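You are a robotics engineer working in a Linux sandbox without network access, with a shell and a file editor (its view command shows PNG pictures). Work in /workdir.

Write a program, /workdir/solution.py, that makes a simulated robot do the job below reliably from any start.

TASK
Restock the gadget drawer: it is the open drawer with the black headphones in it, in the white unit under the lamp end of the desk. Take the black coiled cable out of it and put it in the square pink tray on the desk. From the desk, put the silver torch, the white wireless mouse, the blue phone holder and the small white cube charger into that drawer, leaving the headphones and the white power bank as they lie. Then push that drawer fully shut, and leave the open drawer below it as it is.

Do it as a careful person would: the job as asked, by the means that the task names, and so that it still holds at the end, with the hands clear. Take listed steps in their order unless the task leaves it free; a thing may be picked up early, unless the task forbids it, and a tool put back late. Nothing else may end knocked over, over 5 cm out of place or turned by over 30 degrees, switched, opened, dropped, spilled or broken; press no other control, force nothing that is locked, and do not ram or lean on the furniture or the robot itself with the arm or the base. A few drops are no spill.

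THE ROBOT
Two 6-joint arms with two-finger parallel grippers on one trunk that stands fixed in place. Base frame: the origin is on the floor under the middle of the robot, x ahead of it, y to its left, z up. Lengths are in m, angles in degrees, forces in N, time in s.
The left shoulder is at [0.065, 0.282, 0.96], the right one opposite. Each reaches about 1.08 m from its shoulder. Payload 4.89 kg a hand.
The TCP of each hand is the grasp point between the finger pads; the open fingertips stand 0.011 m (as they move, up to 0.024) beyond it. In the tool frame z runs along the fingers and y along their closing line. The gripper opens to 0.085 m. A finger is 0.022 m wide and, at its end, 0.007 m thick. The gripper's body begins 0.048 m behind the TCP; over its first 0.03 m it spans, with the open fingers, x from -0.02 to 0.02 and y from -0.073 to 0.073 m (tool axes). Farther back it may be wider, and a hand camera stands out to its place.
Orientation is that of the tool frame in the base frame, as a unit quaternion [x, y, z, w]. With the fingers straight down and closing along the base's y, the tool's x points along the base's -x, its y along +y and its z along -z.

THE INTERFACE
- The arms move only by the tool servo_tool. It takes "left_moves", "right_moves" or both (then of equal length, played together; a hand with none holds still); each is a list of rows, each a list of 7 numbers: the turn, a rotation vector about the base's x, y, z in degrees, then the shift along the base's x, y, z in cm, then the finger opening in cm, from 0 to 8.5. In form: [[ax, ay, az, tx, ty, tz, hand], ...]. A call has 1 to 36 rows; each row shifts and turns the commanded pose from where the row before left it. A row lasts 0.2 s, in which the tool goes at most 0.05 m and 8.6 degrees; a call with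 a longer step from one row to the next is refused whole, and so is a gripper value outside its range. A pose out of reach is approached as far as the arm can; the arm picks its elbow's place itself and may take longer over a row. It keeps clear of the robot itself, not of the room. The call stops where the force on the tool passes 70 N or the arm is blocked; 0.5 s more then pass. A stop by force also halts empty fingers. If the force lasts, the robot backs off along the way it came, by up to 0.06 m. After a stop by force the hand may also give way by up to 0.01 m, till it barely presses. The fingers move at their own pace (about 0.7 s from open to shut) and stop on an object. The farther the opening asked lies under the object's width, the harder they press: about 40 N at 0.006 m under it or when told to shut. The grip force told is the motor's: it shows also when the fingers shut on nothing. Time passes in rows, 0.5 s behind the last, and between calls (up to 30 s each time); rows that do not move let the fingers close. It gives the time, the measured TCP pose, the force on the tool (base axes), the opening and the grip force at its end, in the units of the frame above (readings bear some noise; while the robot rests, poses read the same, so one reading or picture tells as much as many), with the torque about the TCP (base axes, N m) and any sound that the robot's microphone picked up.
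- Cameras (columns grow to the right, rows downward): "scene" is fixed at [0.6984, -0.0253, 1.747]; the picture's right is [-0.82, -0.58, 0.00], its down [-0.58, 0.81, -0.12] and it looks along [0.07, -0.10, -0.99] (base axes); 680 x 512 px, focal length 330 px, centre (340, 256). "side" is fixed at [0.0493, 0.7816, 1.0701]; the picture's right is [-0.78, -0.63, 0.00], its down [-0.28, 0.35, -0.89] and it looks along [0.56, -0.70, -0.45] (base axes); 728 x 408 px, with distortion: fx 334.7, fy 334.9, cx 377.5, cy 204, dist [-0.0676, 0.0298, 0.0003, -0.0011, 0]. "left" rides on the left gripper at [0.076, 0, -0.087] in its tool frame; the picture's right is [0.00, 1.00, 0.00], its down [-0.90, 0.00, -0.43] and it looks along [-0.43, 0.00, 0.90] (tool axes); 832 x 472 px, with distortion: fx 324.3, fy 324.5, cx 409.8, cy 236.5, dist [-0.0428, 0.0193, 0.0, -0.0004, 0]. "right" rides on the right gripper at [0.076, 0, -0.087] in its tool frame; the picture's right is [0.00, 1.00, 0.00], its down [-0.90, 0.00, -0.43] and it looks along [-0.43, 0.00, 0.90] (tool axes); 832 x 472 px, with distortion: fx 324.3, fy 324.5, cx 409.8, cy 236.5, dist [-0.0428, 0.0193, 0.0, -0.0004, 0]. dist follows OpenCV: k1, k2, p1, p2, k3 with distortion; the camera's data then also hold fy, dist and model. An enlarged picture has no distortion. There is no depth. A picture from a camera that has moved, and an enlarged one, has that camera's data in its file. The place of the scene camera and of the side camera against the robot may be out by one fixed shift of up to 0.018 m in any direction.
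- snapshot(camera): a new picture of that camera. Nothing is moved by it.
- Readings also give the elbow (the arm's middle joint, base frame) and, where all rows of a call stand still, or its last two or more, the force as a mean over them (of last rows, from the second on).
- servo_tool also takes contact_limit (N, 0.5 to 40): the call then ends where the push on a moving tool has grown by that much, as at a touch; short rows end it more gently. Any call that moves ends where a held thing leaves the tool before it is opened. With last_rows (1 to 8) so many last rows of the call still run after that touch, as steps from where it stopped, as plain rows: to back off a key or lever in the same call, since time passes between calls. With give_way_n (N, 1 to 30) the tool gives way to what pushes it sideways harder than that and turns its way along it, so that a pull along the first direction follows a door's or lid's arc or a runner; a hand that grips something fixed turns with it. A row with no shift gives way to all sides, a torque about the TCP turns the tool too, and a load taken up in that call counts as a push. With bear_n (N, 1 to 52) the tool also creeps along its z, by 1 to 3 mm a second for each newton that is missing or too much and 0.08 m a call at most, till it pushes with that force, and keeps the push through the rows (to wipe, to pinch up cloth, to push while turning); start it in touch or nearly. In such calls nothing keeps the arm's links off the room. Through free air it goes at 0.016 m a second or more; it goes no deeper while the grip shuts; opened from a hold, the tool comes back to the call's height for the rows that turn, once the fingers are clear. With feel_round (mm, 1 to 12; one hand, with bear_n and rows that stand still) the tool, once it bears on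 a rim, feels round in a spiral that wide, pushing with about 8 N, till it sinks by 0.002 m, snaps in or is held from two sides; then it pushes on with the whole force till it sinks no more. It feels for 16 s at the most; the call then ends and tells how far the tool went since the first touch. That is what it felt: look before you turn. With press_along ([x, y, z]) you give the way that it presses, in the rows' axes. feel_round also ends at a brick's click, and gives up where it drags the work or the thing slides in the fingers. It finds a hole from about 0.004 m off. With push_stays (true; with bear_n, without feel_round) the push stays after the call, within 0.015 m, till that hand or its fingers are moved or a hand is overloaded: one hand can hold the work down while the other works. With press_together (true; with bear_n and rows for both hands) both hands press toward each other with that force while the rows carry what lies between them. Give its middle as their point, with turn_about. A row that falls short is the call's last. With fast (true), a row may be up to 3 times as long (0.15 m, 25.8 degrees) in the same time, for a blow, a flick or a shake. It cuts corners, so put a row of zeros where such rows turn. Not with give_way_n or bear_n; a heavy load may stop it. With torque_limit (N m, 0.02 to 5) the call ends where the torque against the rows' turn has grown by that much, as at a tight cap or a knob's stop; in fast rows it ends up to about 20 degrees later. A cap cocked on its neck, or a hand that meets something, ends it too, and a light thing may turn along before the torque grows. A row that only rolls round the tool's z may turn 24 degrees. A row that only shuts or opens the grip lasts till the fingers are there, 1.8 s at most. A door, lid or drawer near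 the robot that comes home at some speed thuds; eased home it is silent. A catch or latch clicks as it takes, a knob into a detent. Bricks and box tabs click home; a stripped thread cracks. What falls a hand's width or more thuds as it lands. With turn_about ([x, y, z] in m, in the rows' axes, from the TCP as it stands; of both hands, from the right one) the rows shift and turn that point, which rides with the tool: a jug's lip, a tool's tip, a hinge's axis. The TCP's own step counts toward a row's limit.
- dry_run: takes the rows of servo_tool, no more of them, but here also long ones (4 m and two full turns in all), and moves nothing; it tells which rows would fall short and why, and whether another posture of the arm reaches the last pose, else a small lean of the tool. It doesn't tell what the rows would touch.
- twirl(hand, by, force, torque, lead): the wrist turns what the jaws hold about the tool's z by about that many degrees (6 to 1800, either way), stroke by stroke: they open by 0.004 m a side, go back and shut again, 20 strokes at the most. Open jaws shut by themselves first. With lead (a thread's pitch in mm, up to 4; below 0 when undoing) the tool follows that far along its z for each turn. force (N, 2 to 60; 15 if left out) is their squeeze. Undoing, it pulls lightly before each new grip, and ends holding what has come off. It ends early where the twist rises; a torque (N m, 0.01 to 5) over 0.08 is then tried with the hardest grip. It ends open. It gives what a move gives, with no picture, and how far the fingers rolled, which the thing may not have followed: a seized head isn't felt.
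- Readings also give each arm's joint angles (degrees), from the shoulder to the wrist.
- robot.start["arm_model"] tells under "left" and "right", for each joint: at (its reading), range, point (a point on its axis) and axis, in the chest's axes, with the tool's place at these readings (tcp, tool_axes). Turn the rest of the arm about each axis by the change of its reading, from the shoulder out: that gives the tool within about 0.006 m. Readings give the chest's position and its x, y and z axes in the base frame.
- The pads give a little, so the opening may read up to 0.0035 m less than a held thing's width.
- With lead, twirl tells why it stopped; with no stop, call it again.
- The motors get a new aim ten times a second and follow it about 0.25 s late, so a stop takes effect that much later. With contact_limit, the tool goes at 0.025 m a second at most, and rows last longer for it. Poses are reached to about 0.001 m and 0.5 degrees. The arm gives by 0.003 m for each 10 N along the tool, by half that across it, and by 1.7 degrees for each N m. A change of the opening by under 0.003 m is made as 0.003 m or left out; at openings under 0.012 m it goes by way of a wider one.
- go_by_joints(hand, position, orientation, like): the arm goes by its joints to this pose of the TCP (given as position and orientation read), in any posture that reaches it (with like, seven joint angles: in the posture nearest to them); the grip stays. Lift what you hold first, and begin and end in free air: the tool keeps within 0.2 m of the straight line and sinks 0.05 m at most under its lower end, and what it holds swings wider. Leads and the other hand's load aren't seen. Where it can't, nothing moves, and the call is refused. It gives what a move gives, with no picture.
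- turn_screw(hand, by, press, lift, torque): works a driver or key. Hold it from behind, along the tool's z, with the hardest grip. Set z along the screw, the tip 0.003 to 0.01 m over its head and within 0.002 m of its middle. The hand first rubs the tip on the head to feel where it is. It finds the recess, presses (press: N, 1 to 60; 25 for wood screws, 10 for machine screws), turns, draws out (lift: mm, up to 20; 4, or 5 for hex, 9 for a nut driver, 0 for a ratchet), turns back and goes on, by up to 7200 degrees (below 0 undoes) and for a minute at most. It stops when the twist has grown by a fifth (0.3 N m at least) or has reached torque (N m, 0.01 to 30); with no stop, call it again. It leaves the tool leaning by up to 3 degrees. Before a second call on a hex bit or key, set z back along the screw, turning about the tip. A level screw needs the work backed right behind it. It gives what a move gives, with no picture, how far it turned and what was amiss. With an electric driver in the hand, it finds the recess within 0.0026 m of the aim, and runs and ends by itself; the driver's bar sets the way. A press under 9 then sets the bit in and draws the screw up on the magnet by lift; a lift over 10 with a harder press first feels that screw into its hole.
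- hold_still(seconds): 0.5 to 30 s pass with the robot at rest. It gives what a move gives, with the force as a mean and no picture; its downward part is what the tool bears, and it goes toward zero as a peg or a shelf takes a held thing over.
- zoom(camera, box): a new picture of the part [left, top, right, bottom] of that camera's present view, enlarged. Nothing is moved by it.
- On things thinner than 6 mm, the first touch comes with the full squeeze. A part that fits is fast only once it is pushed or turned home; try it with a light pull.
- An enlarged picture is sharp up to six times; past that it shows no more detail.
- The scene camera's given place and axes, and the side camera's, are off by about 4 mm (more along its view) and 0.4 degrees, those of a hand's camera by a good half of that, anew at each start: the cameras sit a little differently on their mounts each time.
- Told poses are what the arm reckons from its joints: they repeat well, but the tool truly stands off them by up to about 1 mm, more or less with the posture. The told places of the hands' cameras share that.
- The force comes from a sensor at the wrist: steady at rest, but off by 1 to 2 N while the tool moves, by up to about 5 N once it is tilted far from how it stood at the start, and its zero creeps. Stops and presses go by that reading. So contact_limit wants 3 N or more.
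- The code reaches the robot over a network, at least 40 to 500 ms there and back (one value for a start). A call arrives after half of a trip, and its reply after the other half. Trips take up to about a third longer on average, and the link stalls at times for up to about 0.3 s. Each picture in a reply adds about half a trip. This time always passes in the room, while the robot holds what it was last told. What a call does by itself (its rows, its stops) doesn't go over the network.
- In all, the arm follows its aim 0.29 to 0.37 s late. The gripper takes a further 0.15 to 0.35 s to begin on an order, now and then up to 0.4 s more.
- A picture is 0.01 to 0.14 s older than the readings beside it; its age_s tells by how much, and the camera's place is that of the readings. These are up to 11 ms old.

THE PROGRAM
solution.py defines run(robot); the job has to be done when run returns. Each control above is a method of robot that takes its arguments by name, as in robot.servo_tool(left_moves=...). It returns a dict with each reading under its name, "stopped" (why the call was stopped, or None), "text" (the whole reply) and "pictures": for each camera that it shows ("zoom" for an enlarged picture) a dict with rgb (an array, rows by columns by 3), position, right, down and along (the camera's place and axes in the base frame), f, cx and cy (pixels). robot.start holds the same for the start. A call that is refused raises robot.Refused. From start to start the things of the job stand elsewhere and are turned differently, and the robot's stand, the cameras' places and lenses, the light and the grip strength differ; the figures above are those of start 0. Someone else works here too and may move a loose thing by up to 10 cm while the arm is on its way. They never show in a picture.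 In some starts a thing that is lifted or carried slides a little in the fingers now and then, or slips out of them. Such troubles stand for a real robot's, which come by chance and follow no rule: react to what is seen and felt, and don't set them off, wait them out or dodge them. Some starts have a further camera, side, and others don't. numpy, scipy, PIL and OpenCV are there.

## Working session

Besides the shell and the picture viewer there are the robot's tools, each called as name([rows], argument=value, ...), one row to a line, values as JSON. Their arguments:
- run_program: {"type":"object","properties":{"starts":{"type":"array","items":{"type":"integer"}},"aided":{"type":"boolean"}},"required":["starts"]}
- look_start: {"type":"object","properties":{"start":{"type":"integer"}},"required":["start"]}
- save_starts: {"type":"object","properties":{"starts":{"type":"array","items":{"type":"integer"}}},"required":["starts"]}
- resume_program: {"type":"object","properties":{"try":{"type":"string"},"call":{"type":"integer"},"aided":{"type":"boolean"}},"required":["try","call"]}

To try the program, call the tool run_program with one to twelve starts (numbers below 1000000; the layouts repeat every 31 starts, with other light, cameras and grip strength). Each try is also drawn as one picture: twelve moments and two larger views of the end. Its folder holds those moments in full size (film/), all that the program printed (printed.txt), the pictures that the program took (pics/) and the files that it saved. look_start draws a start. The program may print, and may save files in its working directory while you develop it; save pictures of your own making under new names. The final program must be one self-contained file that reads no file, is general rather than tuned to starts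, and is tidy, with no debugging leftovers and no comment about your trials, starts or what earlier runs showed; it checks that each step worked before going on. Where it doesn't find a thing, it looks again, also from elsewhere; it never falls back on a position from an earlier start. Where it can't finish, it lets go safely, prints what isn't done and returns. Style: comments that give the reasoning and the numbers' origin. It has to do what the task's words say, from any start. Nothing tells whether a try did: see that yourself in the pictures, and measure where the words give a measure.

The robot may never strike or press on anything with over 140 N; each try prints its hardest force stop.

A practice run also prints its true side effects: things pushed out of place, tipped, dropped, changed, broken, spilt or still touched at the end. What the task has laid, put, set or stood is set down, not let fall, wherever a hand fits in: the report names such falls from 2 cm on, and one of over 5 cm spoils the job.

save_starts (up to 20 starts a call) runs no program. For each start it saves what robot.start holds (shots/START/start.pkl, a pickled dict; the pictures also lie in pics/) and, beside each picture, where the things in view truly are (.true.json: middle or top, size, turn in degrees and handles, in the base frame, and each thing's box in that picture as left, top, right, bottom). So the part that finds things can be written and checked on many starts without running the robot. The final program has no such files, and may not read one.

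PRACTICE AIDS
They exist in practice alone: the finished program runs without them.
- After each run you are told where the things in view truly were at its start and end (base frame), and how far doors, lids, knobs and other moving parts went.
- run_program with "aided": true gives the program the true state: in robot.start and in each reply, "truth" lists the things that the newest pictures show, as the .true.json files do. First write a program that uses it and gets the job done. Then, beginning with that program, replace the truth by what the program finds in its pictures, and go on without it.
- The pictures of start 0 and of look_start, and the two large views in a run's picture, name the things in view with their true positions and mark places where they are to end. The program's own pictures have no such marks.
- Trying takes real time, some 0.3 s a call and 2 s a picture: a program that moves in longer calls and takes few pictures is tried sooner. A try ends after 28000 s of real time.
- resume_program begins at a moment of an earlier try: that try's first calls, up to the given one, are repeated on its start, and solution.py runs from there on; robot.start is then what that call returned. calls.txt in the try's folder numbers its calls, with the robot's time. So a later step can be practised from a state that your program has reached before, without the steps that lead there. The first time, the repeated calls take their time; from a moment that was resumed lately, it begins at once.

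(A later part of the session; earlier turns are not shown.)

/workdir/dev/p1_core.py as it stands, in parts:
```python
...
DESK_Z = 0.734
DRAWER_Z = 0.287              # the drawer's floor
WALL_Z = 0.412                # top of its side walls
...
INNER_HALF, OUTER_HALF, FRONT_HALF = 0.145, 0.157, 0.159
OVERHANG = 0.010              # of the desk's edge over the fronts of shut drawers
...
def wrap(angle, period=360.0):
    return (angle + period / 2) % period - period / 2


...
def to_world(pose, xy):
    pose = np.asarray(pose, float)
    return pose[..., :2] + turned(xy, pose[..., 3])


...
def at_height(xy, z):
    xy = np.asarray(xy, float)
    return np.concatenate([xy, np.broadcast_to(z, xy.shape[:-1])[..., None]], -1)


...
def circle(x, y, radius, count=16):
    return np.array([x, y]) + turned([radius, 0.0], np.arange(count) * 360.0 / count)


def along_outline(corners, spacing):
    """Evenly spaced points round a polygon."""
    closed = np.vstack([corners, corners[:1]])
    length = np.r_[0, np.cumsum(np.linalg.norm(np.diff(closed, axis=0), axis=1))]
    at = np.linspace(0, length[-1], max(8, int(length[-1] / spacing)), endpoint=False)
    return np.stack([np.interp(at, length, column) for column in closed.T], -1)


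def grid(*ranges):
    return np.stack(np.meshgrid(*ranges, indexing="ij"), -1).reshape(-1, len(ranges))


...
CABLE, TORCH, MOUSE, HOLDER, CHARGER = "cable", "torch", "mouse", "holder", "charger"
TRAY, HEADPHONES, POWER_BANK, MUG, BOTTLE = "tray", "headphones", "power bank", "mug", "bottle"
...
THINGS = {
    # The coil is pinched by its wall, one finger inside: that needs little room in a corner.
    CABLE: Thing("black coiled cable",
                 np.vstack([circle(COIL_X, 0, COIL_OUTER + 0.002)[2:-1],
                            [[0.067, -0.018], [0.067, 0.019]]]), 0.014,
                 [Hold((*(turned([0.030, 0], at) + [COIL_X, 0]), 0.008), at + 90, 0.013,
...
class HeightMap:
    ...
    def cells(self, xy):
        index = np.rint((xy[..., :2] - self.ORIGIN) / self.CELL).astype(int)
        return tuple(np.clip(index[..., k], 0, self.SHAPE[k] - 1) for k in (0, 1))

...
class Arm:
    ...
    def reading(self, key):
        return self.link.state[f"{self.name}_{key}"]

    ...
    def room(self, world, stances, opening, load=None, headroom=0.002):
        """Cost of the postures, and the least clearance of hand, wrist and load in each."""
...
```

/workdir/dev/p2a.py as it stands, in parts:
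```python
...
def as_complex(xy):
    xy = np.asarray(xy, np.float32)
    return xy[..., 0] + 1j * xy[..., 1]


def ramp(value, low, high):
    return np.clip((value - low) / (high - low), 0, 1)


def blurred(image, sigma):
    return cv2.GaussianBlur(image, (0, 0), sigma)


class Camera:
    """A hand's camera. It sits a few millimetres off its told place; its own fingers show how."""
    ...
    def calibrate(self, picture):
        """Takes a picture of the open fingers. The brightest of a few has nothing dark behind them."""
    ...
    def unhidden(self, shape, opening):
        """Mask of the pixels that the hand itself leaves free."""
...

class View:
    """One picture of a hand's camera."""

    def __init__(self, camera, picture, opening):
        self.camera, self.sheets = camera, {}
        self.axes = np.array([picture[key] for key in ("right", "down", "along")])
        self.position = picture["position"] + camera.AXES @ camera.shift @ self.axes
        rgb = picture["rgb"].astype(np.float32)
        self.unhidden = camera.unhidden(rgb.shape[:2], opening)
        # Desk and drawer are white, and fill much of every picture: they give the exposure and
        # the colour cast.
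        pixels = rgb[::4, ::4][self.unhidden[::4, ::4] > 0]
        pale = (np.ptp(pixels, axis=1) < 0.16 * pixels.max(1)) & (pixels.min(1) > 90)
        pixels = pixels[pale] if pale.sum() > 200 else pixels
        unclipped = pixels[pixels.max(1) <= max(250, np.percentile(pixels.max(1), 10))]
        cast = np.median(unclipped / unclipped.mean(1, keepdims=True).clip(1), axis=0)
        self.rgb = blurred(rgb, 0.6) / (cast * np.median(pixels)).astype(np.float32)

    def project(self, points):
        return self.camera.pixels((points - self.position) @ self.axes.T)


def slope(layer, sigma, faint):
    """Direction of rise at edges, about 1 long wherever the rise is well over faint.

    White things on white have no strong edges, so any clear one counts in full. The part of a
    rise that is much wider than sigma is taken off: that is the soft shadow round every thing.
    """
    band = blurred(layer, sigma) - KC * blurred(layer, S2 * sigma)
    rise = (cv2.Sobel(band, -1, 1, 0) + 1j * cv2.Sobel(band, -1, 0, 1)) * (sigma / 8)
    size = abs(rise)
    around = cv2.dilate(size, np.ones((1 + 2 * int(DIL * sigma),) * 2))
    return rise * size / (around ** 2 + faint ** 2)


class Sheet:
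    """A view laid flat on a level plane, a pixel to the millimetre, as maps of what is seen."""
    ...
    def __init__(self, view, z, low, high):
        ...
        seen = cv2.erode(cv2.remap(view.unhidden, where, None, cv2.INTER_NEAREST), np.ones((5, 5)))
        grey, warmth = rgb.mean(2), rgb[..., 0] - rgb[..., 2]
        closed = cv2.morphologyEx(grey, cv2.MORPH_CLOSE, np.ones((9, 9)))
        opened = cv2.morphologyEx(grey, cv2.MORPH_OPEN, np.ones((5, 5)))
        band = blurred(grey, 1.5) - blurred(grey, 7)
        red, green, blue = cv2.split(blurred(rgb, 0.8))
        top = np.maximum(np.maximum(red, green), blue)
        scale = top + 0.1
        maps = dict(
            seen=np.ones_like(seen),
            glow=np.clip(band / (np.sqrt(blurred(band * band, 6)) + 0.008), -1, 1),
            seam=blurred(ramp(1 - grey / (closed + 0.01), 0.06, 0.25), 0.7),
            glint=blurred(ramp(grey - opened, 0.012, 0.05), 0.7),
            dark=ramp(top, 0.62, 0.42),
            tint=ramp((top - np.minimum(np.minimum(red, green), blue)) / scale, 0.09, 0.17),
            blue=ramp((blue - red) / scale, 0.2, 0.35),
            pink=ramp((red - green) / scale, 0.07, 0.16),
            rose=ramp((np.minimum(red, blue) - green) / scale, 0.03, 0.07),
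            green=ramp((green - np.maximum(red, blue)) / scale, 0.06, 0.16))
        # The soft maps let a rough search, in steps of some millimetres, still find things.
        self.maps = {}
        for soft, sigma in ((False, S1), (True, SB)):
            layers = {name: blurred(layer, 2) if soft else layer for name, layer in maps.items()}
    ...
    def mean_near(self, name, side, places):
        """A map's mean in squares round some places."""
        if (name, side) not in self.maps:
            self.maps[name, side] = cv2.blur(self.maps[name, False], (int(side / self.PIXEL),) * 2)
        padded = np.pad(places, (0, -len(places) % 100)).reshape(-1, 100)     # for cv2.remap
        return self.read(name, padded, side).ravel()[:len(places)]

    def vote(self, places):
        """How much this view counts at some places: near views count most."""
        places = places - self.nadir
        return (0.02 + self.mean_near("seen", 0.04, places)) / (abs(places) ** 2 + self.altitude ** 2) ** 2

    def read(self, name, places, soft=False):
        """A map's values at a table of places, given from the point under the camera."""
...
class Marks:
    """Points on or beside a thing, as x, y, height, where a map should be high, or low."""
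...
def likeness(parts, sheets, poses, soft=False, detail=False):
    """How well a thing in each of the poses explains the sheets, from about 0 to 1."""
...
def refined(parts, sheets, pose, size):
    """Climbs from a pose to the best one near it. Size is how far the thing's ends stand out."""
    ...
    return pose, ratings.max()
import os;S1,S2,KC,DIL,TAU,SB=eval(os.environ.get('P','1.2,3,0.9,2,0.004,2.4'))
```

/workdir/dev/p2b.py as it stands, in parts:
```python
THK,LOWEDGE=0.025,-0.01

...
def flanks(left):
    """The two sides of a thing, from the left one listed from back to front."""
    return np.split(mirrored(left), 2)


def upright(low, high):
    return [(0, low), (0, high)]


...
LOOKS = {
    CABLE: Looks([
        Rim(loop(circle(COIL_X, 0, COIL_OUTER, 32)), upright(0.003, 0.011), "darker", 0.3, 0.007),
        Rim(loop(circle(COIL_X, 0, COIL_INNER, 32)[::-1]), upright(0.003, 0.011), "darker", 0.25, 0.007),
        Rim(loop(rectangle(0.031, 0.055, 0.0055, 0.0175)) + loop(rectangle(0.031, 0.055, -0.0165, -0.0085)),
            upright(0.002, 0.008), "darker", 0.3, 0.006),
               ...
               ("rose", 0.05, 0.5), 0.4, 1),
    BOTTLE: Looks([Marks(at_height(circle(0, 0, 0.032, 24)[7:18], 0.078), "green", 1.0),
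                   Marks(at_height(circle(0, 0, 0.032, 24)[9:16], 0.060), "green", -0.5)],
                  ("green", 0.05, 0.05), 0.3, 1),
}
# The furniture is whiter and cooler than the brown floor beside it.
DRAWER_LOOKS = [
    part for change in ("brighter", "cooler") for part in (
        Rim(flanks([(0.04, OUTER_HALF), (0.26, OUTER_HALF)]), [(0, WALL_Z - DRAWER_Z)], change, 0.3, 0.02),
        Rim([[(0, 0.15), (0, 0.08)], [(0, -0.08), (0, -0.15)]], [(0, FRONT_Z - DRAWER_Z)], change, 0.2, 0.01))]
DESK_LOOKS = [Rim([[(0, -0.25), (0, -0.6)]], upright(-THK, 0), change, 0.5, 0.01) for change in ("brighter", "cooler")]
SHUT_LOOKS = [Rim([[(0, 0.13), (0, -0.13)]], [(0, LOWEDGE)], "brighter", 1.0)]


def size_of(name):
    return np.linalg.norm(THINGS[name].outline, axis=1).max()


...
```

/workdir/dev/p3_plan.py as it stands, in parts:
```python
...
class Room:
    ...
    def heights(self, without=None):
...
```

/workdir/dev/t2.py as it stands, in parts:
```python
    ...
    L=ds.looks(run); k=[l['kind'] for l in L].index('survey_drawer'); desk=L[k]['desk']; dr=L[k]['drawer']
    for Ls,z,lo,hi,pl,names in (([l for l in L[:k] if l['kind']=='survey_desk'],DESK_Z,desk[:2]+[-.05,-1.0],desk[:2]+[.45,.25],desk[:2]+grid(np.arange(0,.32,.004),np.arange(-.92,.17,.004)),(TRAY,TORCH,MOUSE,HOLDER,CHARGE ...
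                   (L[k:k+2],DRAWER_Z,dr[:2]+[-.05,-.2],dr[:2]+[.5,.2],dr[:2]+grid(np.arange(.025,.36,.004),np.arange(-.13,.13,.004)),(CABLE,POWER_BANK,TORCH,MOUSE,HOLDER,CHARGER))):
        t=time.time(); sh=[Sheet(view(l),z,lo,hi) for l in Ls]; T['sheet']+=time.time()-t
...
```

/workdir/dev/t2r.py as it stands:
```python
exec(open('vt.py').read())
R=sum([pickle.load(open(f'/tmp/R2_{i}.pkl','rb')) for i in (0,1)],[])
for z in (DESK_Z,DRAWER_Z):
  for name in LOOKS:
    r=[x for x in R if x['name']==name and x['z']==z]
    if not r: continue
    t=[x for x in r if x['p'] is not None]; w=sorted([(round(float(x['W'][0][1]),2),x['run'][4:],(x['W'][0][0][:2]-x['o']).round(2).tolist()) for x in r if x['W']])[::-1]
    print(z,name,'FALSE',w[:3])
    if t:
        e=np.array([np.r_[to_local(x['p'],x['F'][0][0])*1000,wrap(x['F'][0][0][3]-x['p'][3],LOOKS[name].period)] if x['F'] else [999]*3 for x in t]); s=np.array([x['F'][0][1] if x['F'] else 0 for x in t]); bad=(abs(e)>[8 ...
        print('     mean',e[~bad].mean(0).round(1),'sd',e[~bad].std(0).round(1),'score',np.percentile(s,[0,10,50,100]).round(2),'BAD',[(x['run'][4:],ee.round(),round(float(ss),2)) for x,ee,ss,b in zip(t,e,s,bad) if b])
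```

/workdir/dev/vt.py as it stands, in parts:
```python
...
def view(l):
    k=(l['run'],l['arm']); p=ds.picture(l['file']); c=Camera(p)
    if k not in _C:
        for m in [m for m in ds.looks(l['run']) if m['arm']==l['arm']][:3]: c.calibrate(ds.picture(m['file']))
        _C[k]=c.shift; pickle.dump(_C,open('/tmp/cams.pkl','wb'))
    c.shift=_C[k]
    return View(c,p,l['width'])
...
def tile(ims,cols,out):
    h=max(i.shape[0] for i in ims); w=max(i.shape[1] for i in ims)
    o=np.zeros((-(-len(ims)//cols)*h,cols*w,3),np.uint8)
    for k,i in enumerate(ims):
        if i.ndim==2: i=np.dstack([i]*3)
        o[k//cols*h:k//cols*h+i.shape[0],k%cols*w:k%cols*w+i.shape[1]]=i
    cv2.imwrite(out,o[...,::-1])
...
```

```bash
cd /workdir/dev; export OMP_NUM_THREADS=1; python3 - <<'E'
s=open('p2b.py').read()
i=s.index("DRAWER_LOOKS = ["); j=s.index("SHUT_LOOKS")
s=s[:i]+'''DRAWER_LOOKS = [
    part for change in ("brighter", "cooler") for part in (
        Rim(flanks([(0.02, OUTER_HALF), (0.26, OUTER_HALF)]), [(0, WALL_Z - DRAWER_Z)], change, 0.3, 0.02),
        Rim(flanks([(-0.07, OUTER_HALF), (-0.01, OUTER_HALF)]), [(0, WALL_Z - DRAWER_Z)], change, -0.15, 0.015),
        Rim([[(0, 0.15), (0, 0.08)], [(0, -0.08), (0, -0.15)]], [(0, 0.138)], change, 0.2, 0.01))]
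DESK_LOOKS = [Rim([[(0, -0.25), (0, -0.6)]], upright(-0.03, 0), change, 0.5, 0.01) for change in ("brighter", "cooler")]
'''+s[j:]
s=s.replace("THK,LOWEDGE=0.025,-0.01","").replace("LOWEDGE","-0.01")
open('p2b.py','w').write(s)
E
python3 t5.py 0 2 > /tmp/a & python3 t5.py 1 2 > /tmp/b; wait; cat /tmp/a /tmp/b | cut -c1-130
sed -i 's/(TRAY,TORCH,MOUSE,HOLDER,CHARGER,CABLE)/(MUG,BOTTLE,TRAY)/; s/(CABLE,POWER_BANK,TORCH,MOUSE,HOLDER,CHARGER)/(CABLE,POWER_BANK,HEADPHONES)/; s/\[.45,.25\]/[.52,.25]/; s/np.arange(0,.32,.004)/np.arange(0,.36,.004)/; s/np.arange(.025,.36,.004)/np.arange(.025,.40,.004)/' t2.py; (python3 t2.py 0 & python3 t2.py 1; wait); python3 t2r.py | cut -c1-420
```

```text
start0   [0. 0.] dr [-1. -1.  0.] 0.60 soft 0.62/0.47 t0.7 re [ 0.5 -1.   0. ] 0.66 | desk -3.5 0.80/0.13 | desk -1.5 0.70/0.27 | 
start13  [0.05 0.05] dr [-2.5 -1.   0. ] 0.60 soft 0.54/0.44 t0.5 re [-0.5 -0.  -0.2] 0.64 | desk -5.5 0.75/0.12 | desk -3.5 0.74/
start3   [-0.05  0.05] dr [-2. -1.  0.] 0.53 soft 0.50/0.45 t0.5 re [-0.5 -0.   0. ] 0.64 | desk -3.5 0.81/0.20 | desk -2.5 0.82/0
start11  [0. 0.] dr [-0.5  0.5  0.2] 0.61 soft 0.68/0.45 t0.5 re [0.5 1.  0. ] 0.65 | desk -3.5 0.73/0.16 | desk -1.5 0.79/0.29 | 
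start2   [-0.1  0. ] dr [ 0. -2.  0.] 0.52 soft 0.55/0.43 t0.5 re [ 0.5 -1.   0. ] 0.59 | desk -1.5 0.78/0.17 | desk -1.5 0.74/0.2
start5   [-0.05 -0.05] dr [-1. -1.  0.] 0.55 soft 0.58/0.45 t0.7 re [ 0.5 -1.   0. ] 0.58 | desk -4.0 0.75/0.20 | desk -2.5 0.81/0
start7   [0. 0.] dr [-0.5 -1.   0.3] 0.59 soft 0.67/0.49 t0.5 re [ 1.  -1.   0.2] 0.63 | desk -2.0 0.80/0.15 | desk -1.5 0.70/0.21
start9   [ 0.   -0.05] dr [-2.5 -2.5  0.2] 0.63 soft 0.59/0.42 t0.5 re [-0.5 -2.   0. ] 0.69 | desk -4.5 0.81/0.18 | desk -3.5 0.8
start15  [-0.05 -0.05] dr [ 2.5  2.  -0.2] 0.68 soft 0.47/0.40 t0.5 re [ 2. -0. -0.] 0.65 | desk -2.5 0.76/0.23 | desk -1.0 0.81/0
start17  [0. 0.] dr [-1.  2.  0.] 0.64 soft 0.56/0.38 t0.5 re [-0.5  1.   0. ] 0.69 | desk -4.5 0.77/0.19 | desk -2.5 0.75/0.27 | 
start19  [0.   0.05] dr [ 3. -0.  0.] 0.74 soft 0.69/0.53 t0.5 re [2.5 1.  0. ] 0.69 | desk -3.0 0.83/0.18 | desk -1.5 0.71/0.28 |
start20  [-0.05  0.  ] dr [-2.5 -0.5 -0.2] 0.60 soft 0.54/0.51 t0.5 re [-1.5 -1.   0. ] 0.68 | desk -4.5 0.74/0.19 | desk -3.5 0.8
start1   [ 0.   -0.05] dr [-1. -1.  0.] 0.60 soft 0.57/0.40 t0.7 re [-0.5 -0.   0. ] 0.65 | desk -4.5 0.82/0.17 | desk -3.5 0.82/0
start2   [-0.1  0. ] dr [ 0. -2.  0.] 0.52 soft 0.55/0.43 t0.5 re [ 1. -1.  0.] 0.64 | desk -1.5 0.78/0.17 | desk -1.5 0.78/0.27 |
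start10  [0.   0.05] dr [ 0. -1.  0.] 0.54 soft 0.56/0.31 t0.5 re [ 1.  -2.   0.2] 0.66 | desk -1.5 0.74/0.19 | desk -1.0 0.67/0.2
start12  [-0.05 -0.05] dr [-2.5  1.5 -0.2] 0.63 soft 0.53/0.44 t0.5 re [-1. -0.  0.] 0.71 | desk -5.0 0.80/0.25 | desk -3.5 0.63/0
start4   [0. 0.] dr [-2.  -0.   0.3] 0.50 soft 0.52/0.38 t0.5 re [ 0.  -0.   0.2] 0.50 | desk -2.5 0.75/0.16 | desk -0.5 0.76/0.24
start6   [-0.05  0.05] dr [ 4. -3.  0.] 0.60 soft 0.44/0.40 t0.5 re [ 2.5 -1.   0. ] 0.69 | desk 0.5 0.81/0.17 | desk 0.5 0.58/0.2
start8   [-0.05  0.  ] dr [ 1. -2.  0.] 0.52 soft 0.48/0.42 t0.6 re [ 2.5 -1.   0. ] 0.64 | desk -1.0 0.77/0.15 | desk -0.5 0.79/0
start14  [-0.05  0.05] dr [-2.5 -2.5  0.2] 0.43 soft 0.38/0.37 t0.5 re [-0.5 -1.   0. ] 0.57 | desk -3.0 0.73/0.17 | desk -2.5 0.7
start16  [0.   0.05] dr [-2.5 -2.   0.2] 0.57 soft 0.47/0.34 t0.5 re [-0.5 -1.   0. ] 0.61 | desk -2.0 0.77/0.22 | desk -1.5 0.82/
start18  [ 0.   -0.05] dr [-1.5 -1.5  0.1] 0.52 soft 0.48/0.35 t0.5 re [ 0.5 -2.   0. ] 0.58 | desk -3.0 0.80/0.15 | desk -2.0 0.8
start2   [-0.1  0. ] dr [ 0.5 -2.5  0.2] 0.52 soft 0.51/0.43 t0.6 re [ 1. -1.  0.] 0.56 | desk -1.5 0.76/0.13 | desk -1.5 0.80/0.2
start21  [ 0.   -0.05] dr [-4.5 -0.5  0.2] 0.47 soft 0.53/0.34 t0.5 re [-2.  -1.5  0.3] 0.60 | desk -3.5 0.76/0.17 | desk -2.5 0.6
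{'cable': 0.16, 'torch': 0.0, 'mouse': 0.0, 'holder': 0.0, 'charger': 0.0, 'tray': 0.5, 'power bank': 0.34, 'headphones': 0.35, 'mug': 0.05, 'bottle': 0.04, 'sheet': 1.19}
{'cable': 0.17, 'torch': 0.0, 'mouse': 0.0, 'holder': 0.0, 'charger': 0.0, 'tray': 0.59, 'power bank': 0.37, 'headphones': 0.39, 'mug': 0.06, 'bottle': 0.04, 'sheet': 1.25}
0.734 tray FALSE [(0.38, 'start9', [0.92, -0.07]), (0.36, 'start8', [0.92, -0.07]), (0.36, 'start7', [1.09, 0.06])]
     mean [-1.7 -0.5 -0. ] sd [0.9 0.7 0.1] score [0.57 0.62 0.67 0.72] BAD []
0.734 mug FALSE [(0.42, 'start2', [1.04, 0.22]), (0.42, 'start2', [1.04, 0.22]), (0.41, 'start3', [1.04, 0.22])]
     mean [nan nan nan] sd [nan nan nan] score [0.56 0.58 0.6  0.61] BAD [('start0', array([-24.,   1.,   0.]), 0.6), ('start13', array([-25.,   2.,  -0.]), 0.59), ('start3', array([-25.,   1.,   0.]), 0.59), ('start11', array([-24.,   1.,  -0.]), 0.6), ('start2', array([-24.,   1.,   0.]), 0.6), ('start5', array([-25.,   2.,  -0.]), 0.59), ('start7', array([-24.,   2.,  -0.]), 0.61), ('start9', array([-21.,   6.,   
0.734 bottle FALSE [(0.29, 'start7', [0.97, 0.39]), (0.28, 'start5', [0.97, 0.38]), (0.28, 'start12', [0.96, 0.39])]
     mean [ 4.5 -6.7  0.1] sd [1.3 1.  0.3] score [0.17 0.74 0.76 0.79] BAD [('start3', array([  4., -10.,  -0.]), 0.76), ('start7', array([  3., -10.,  -0.]), 0.77), ('start9', array([  6., -10.,  -0.]), 0.75), ('start17', array([  2., -10.,   0.]), 0.76), ('start1', array([  4., -10.,  -0.]), 0.75), ('start2', array([ 5., -8.,  0.]), 0.77), ('start10', array([ 31., -28.,  -0.]), 0.17), ('start12', array([ 3., -9., 
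0.287 cable FALSE [(0.51, 'start9', [0.51, 0.36]), (0.51, 'start20', [0.53, 0.26]), (0.51, 'start2', [0.53, 0.35])]
     mean [0.6 0.3 0.4] sd [1.  1.  0.4] score [0.68 0.72 0.77 0.84] BAD []
0.287 power bank FALSE [(0.5, 'start14', [0.43, 0.17]), (0.5, 'start13', [0.43, 0.17]), (0.49, 'start18', [0.44, 0.17])]
     mean [-0.4 -0.6  0. ] sd [1.  0.7 0.2] score [0.59 0.71 0.77 0.81] BAD []
0.287 headphones FALSE [(0.55, 'start12', [0.69, 0.38]), (0.54, 'start1', [0.69, 0.38]), (0.52, 'start21', [0.69, 0.38])]
     mean [ 1.  -0.6  0.1] sd [1.  0.7 0.2] score [0.64 0.65 0.67 0.71] BAD []/workdir/dev/t2r.py:11: RuntimeWarning: Mean of empty slice.
  print('     mean',e[~bad].mean(0).round(1),'sd',e[~bad].std(0).round(1),'score',np.percentile(s,[0,10,50,100]).round(2),'BAD',[(x['run'][4:],ee.round(),round(float(ss),2)) for x,ee,ss,b in zip(t,e,s,bad) if b])
numpy/_core/_methods.py:136: RuntimeWarning: invalid value encountered in divide
  ret = um.true_divide(
numpy/_core/_methods.py:222: RuntimeWarning: Degrees of freedom <= 0 for slice
  ret = _var(a, axis=axis, dtype=dtype, out=out, ddof=ddof,
numpy/_core/_methods.py:180: RuntimeWarning: invalid value encountered in divide
  arrmean = um.true_divide(arrmean, div, out=arrmean,
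numpy/_core/_methods.py:211: RuntimeWarning: invalid value encountered in divide
  ret = um.true_divide(
```

```bash
cd /workdir/dev; export OMP_NUM_THREADS=1; python3 - <<'E'
s=open('p2a.py').read()
i=s.index("class View:"); j=s.index("def slope(")
s=s[:i]+'''class View:
    """One picture of a hand's camera."""

    def __init__(self, camera, picture, opening):
        self.camera, self.told_position = camera, picture["position"]
        self.axes = np.array([picture[key] for key in ("right", "down", "along")])
        rgb = picture["rgb"].astype(np.float32)
        self.unhidden = camera.unhidden(rgb.shape[:2], opening)
        # Desk and drawer are white, and fill much of every picture: they give the exposure and
        # the colour cast.
        pixels = rgb[::4, ::4][self.unhidden[::4, ::4] > 0]
        pale = (np.ptp(pixels, axis=1) < 0.16 * pixels.max(1)) & (pixels.min(1) > 90)
        pixels = pixels[pale] if pale.sum() > 200 else pixels
        unclipped = pixels[pixels.max(1) <= max(250, np.percentile(pixels.max(1), 10))]
        cast = np.median(unclipped / unclipped.mean(1, keepdims=True).clip(1), axis=0)
        self.rgb = blurred(rgb, 0.6) / (cast * np.median(pixels)).astype(np.float32)

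    @property
    def position(self):
        return self.told_position + self.camera.AXES @ self.camera.shift @ self.axes

    def project(self, points):
        return self.camera.pixels((points - self.position) @ self.axes.T)

    def hide(self, name, pose):
        """Leaves out of the picture from now on what a thing covers."""
        outline = to_world(pose, THINGS[name].outline * 1.1)
        corners = np.vstack([at_height(outline, pose[2] + z) for z in (0, THINGS[name].height)])
        hull = cv2.convexHull(self.project(corners).astype(np.int32))
        cv2.fillConvexPoly(self.unhidden, hull, 0)


'''+s[j:]
s=s.replace("""        maps = dict(
            seen""","""        colourful = (top - np.minimum(np.minimum(red, green), blue)) / scale
        maps = dict(
            seen""").replace("tint=ramp((top - np.minimum(np.minimum(red, green), blue)) / scale, 0.09, 0.17),","tint=ramp(colourful, 0.09, 0.17),\n            gaudy=ramp(colourful, 0.35, 0.45),")
i=s.index("import os;S1")
s=s[:i]+'''

def best_fits(parts, sheets, poses, size, period=360.0, most=6, doubt=lambda poses: 0.0):
    """The best few distinct fits near any of the poses, as (pose, likeness), the best first."""
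    ratings = np.concatenate([likeness(parts, sheets, some, True) - doubt(some)
                              for some in np.array_split(poses, 1 + len(poses) // 3000)])
    fits = []
    for _ in range(most):
        start = poses[ratings.argmax()]
        pose, rating = refined(parts, sheets, start, size)
        fits.append((pose, rating - np.max(doubt(pose[None]))))
        ratings[(np.linalg.norm(poses[:, :2] - start[:2], axis=1) < 0.01)
                & (abs(wrap(poses[:, 3] - start[3], period)) < np.degrees(0.014 / size))] = -9
    return sorted(fits, key=lambda fit: -fit[1])
'''+s[i:]
open('p2a.py','w').write(s)
s=open('p2b.py').read()
s=s[:s.index("def size_of")].rstrip()+'\n'
s=s.replace("Marks(at_height(circle(0, 0, 0.032, 24)[7:18], 0.078), \"green\", 1.0)","Marks(at_height(circle(0, 0, 0.032, 24)[8:17], 0.072), \"green\", 1.0)").replace("[9:16], 0.060)","[9:16], 0.056)").replace('("green", 0.05, 0.05)','("green", 0.08, 0.01)')
open('p2b.py','w').write(s)
E
cat > p2c.py <<'E'


# ----------------------------------------------------------------------------------------------
# Finding things
# ----------------------------------------------------------------------------------------------
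STEP = 0.004                  # of the rough search; the soft maps forgive half of it
MOVED = 0.12                  # how far round its last place a thing is sought: 10 cm and a margin
CLUTTER_HEIGHT = 0.025        # taken for pens, notes and whatever else lies on the desk
# The plainest things come first: what they explain is not taken for a white thing later.
ON_DESK = (TRAY, MUG, BOTTLE, HOLDER, MOUSE, CABLE, TORCH, CHARGER)
IN_DRAWER = (HEADPHONES, POWER_BANK, CABLE, HOLDER, MOUSE, TORCH, CHARGER)


def size_of(name):
    return np.linalg.norm(THINGS[name].outline, axis=1).max()


def sheets_round(views, pose, reach):
    return [Sheet(view, pose[2], pose[:2] - reach, pose[:2] + reach) for view in views]


def apart(name, pose, other):
    """The farthest that a point of the thing lies from where it would in the other pose."""
    turn = np.radians(wrap(pose[3] - other[3], LOOKS[name].period))
    return np.linalg.norm(pose[:3] - other[:3]) + abs(turn) * size_of(name)


class Eyes:
    """Takes pictures, and keeps the room up to date with them."""

    def __init__(self, link, room):
        self.link, self.room = link, room
        self.cameras = {}
        self.ratings = {}         # the likeness with which each thing was last seen
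        self.mistakes = []        # (name, pose) where a thing turned out not to be

    def look(self, arm):
        picture = self.link.robot.snapshot(camera=arm.name)["pictures"][arm.name]
        camera = self.cameras.setdefault(arm.name, Camera(picture))
        opening = arm.reading("gripper_width")
        if opening > 0.083:
            camera.calibrate(picture)
        return View(camera, picture, opening)

    # The furniture --------------------------------------------------------------------------
    def find_furniture(self, views):
        """Seeks an open drawer anywhere in the left arm's reach, then the desk's edge behind it."""
        sheets = [Sheet(view, WALL_Z, (0.05, -0.3), (0.9, 0.8)) for view in views]
        poses = grid(np.arange(0.15, 0.6, 0.005), np.arange(-0.05, 0.55, 0.005), [DRAWER_Z],
                     np.arange(-12, 12.1, 1.5))
        drawer, rating = best_fits(DRAWER_LOOKS, sheets, poses, 0.25, most=12)[0]
        poses = np.array([np.r_[to_world(drawer, [x, 0]), DESK_Z, drawer[3]]
                          for x in np.arange(0.2, 0.5, 0.001)])
        ratings = likeness(DESK_LOOKS, sheets_round(views, poses[150] - [0, 0.4, 0, 0], 0.35), poses)
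        if min(rating, ratings.max()) < 0.3:
            return False
        self.room.drawer, self.room.desk = drawer, poses[ratings.argmax()]
        return True

    def drawer_gap(self, view):
        """How far the lower edge of the drawer's front is seen to stand out from the unit."""
        gaps = np.arange(-0.02, 0.3, 0.001)
        poses = np.array([np.r_[to_world(self.room.desk, [OVERHANG - gap, 0]), self.room.drawer[2:]]
                          for gap in gaps])
        return gaps[likeness(SHUT_LOOKS, sheets_round([view], poses[150], 0.25), poses).argmax()]

    # One thing ------------------------------------------------------------------------------
    def doubt(self, name):
        """Rates poses down that reach into furniture or other things, or that proved wrong."""
        world = self.room.heights(name, clutter=False)
        outline = along_outline(THINGS[name].outline, 0.02)
        points = np.vstack([0.85 * outline, 0.4 * outline[::2]])

        def rate(poses):
            under = world.height[world.cells(to_world(poses[:, None], points))]
            total = 0.6 * (abs(under - poses[:, 2:3]) > 0.006).mean(1)
            for thing, pose in self.mistakes:
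                total += 0.15 * (thing == name) * (np.linalg.norm(poses[:, :3] - pose[:3], axis=1) < 0.02)
            return total

        return rate

    def find(self, name, sheets, places):
        """The likeliest pose of a thing near any of the places, with its likeness."""
        looks, size, z = LOOKS[name], size_of(name), sheets[0].z
        colour, side, least = looks.hint
        promise = 0
        for sheet in sheets:
            zoom = sheet.altitude / (sheet.altitude - THINGS[name].height / 2)
            hint = sheet.mean_near(colour, side, (as_complex(places) - sheet.nadir) * zoom)
            promise += sheet.vote(as_complex(places)) * (hint - least)
        places = places[promise > 0]
        if not len(places):
            return None, 0.0
        turns = np.linspace(0, looks.period, 1 + int(np.radians(looks.period) * size / 0.009), False)
        poses = np.c_[np.repeat(places, len(turns), 0), np.tile(grid([z], turns), (len(places), 1))]
        pose, rating = best_fits(looks.parts, sheets, poses, size, looks.period, doubt=self.doubt(name))[0]
        if name != TRAY and self.room.floor_at(pose) != z:
            pose[2] = self.room.floor_at(pose)
            pose = refined(looks.parts, sheets, pose, size)[0]
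        return pose, rating

    def find_near(self, name, view, pose):
        steps = np.arange(-MOVED, MOVED, STEP)
        centre = np.r_[pose[:2], DESK_Z if pose[2] > WALL_Z else DRAWER_Z]
        return self.find(name, sheets_round([view], centre, MOVED + 0.13), pose[:2] + grid(steps, steps))

    def fit_at(self, name, view, pose):
        """The fit nearest to a pose, its likeness, and the share of the thing that is in sight."""
        sheet, = sheets_round([view], pose, size_of(name) + 0.08)
        outline = at_height(to_world(pose, THINGS[name].outline), pose[2] + THINGS[name].height / 2)
        in_sight = cv2.remap(view.unhidden, view.project(outline[None]), None, cv2.INTER_NEAREST)
        return (*refined(LOOKS[name].parts, [sheet], pose, size_of(name)), in_sight.mean())

    def note(self, name, pose, rating):
        if rating >= LOOKS[name].least:
            self.room.poses[name], self.ratings[name] = pose, rating
        return rating >= LOOKS[name].least
E
echo
```

```text
(no output)
```

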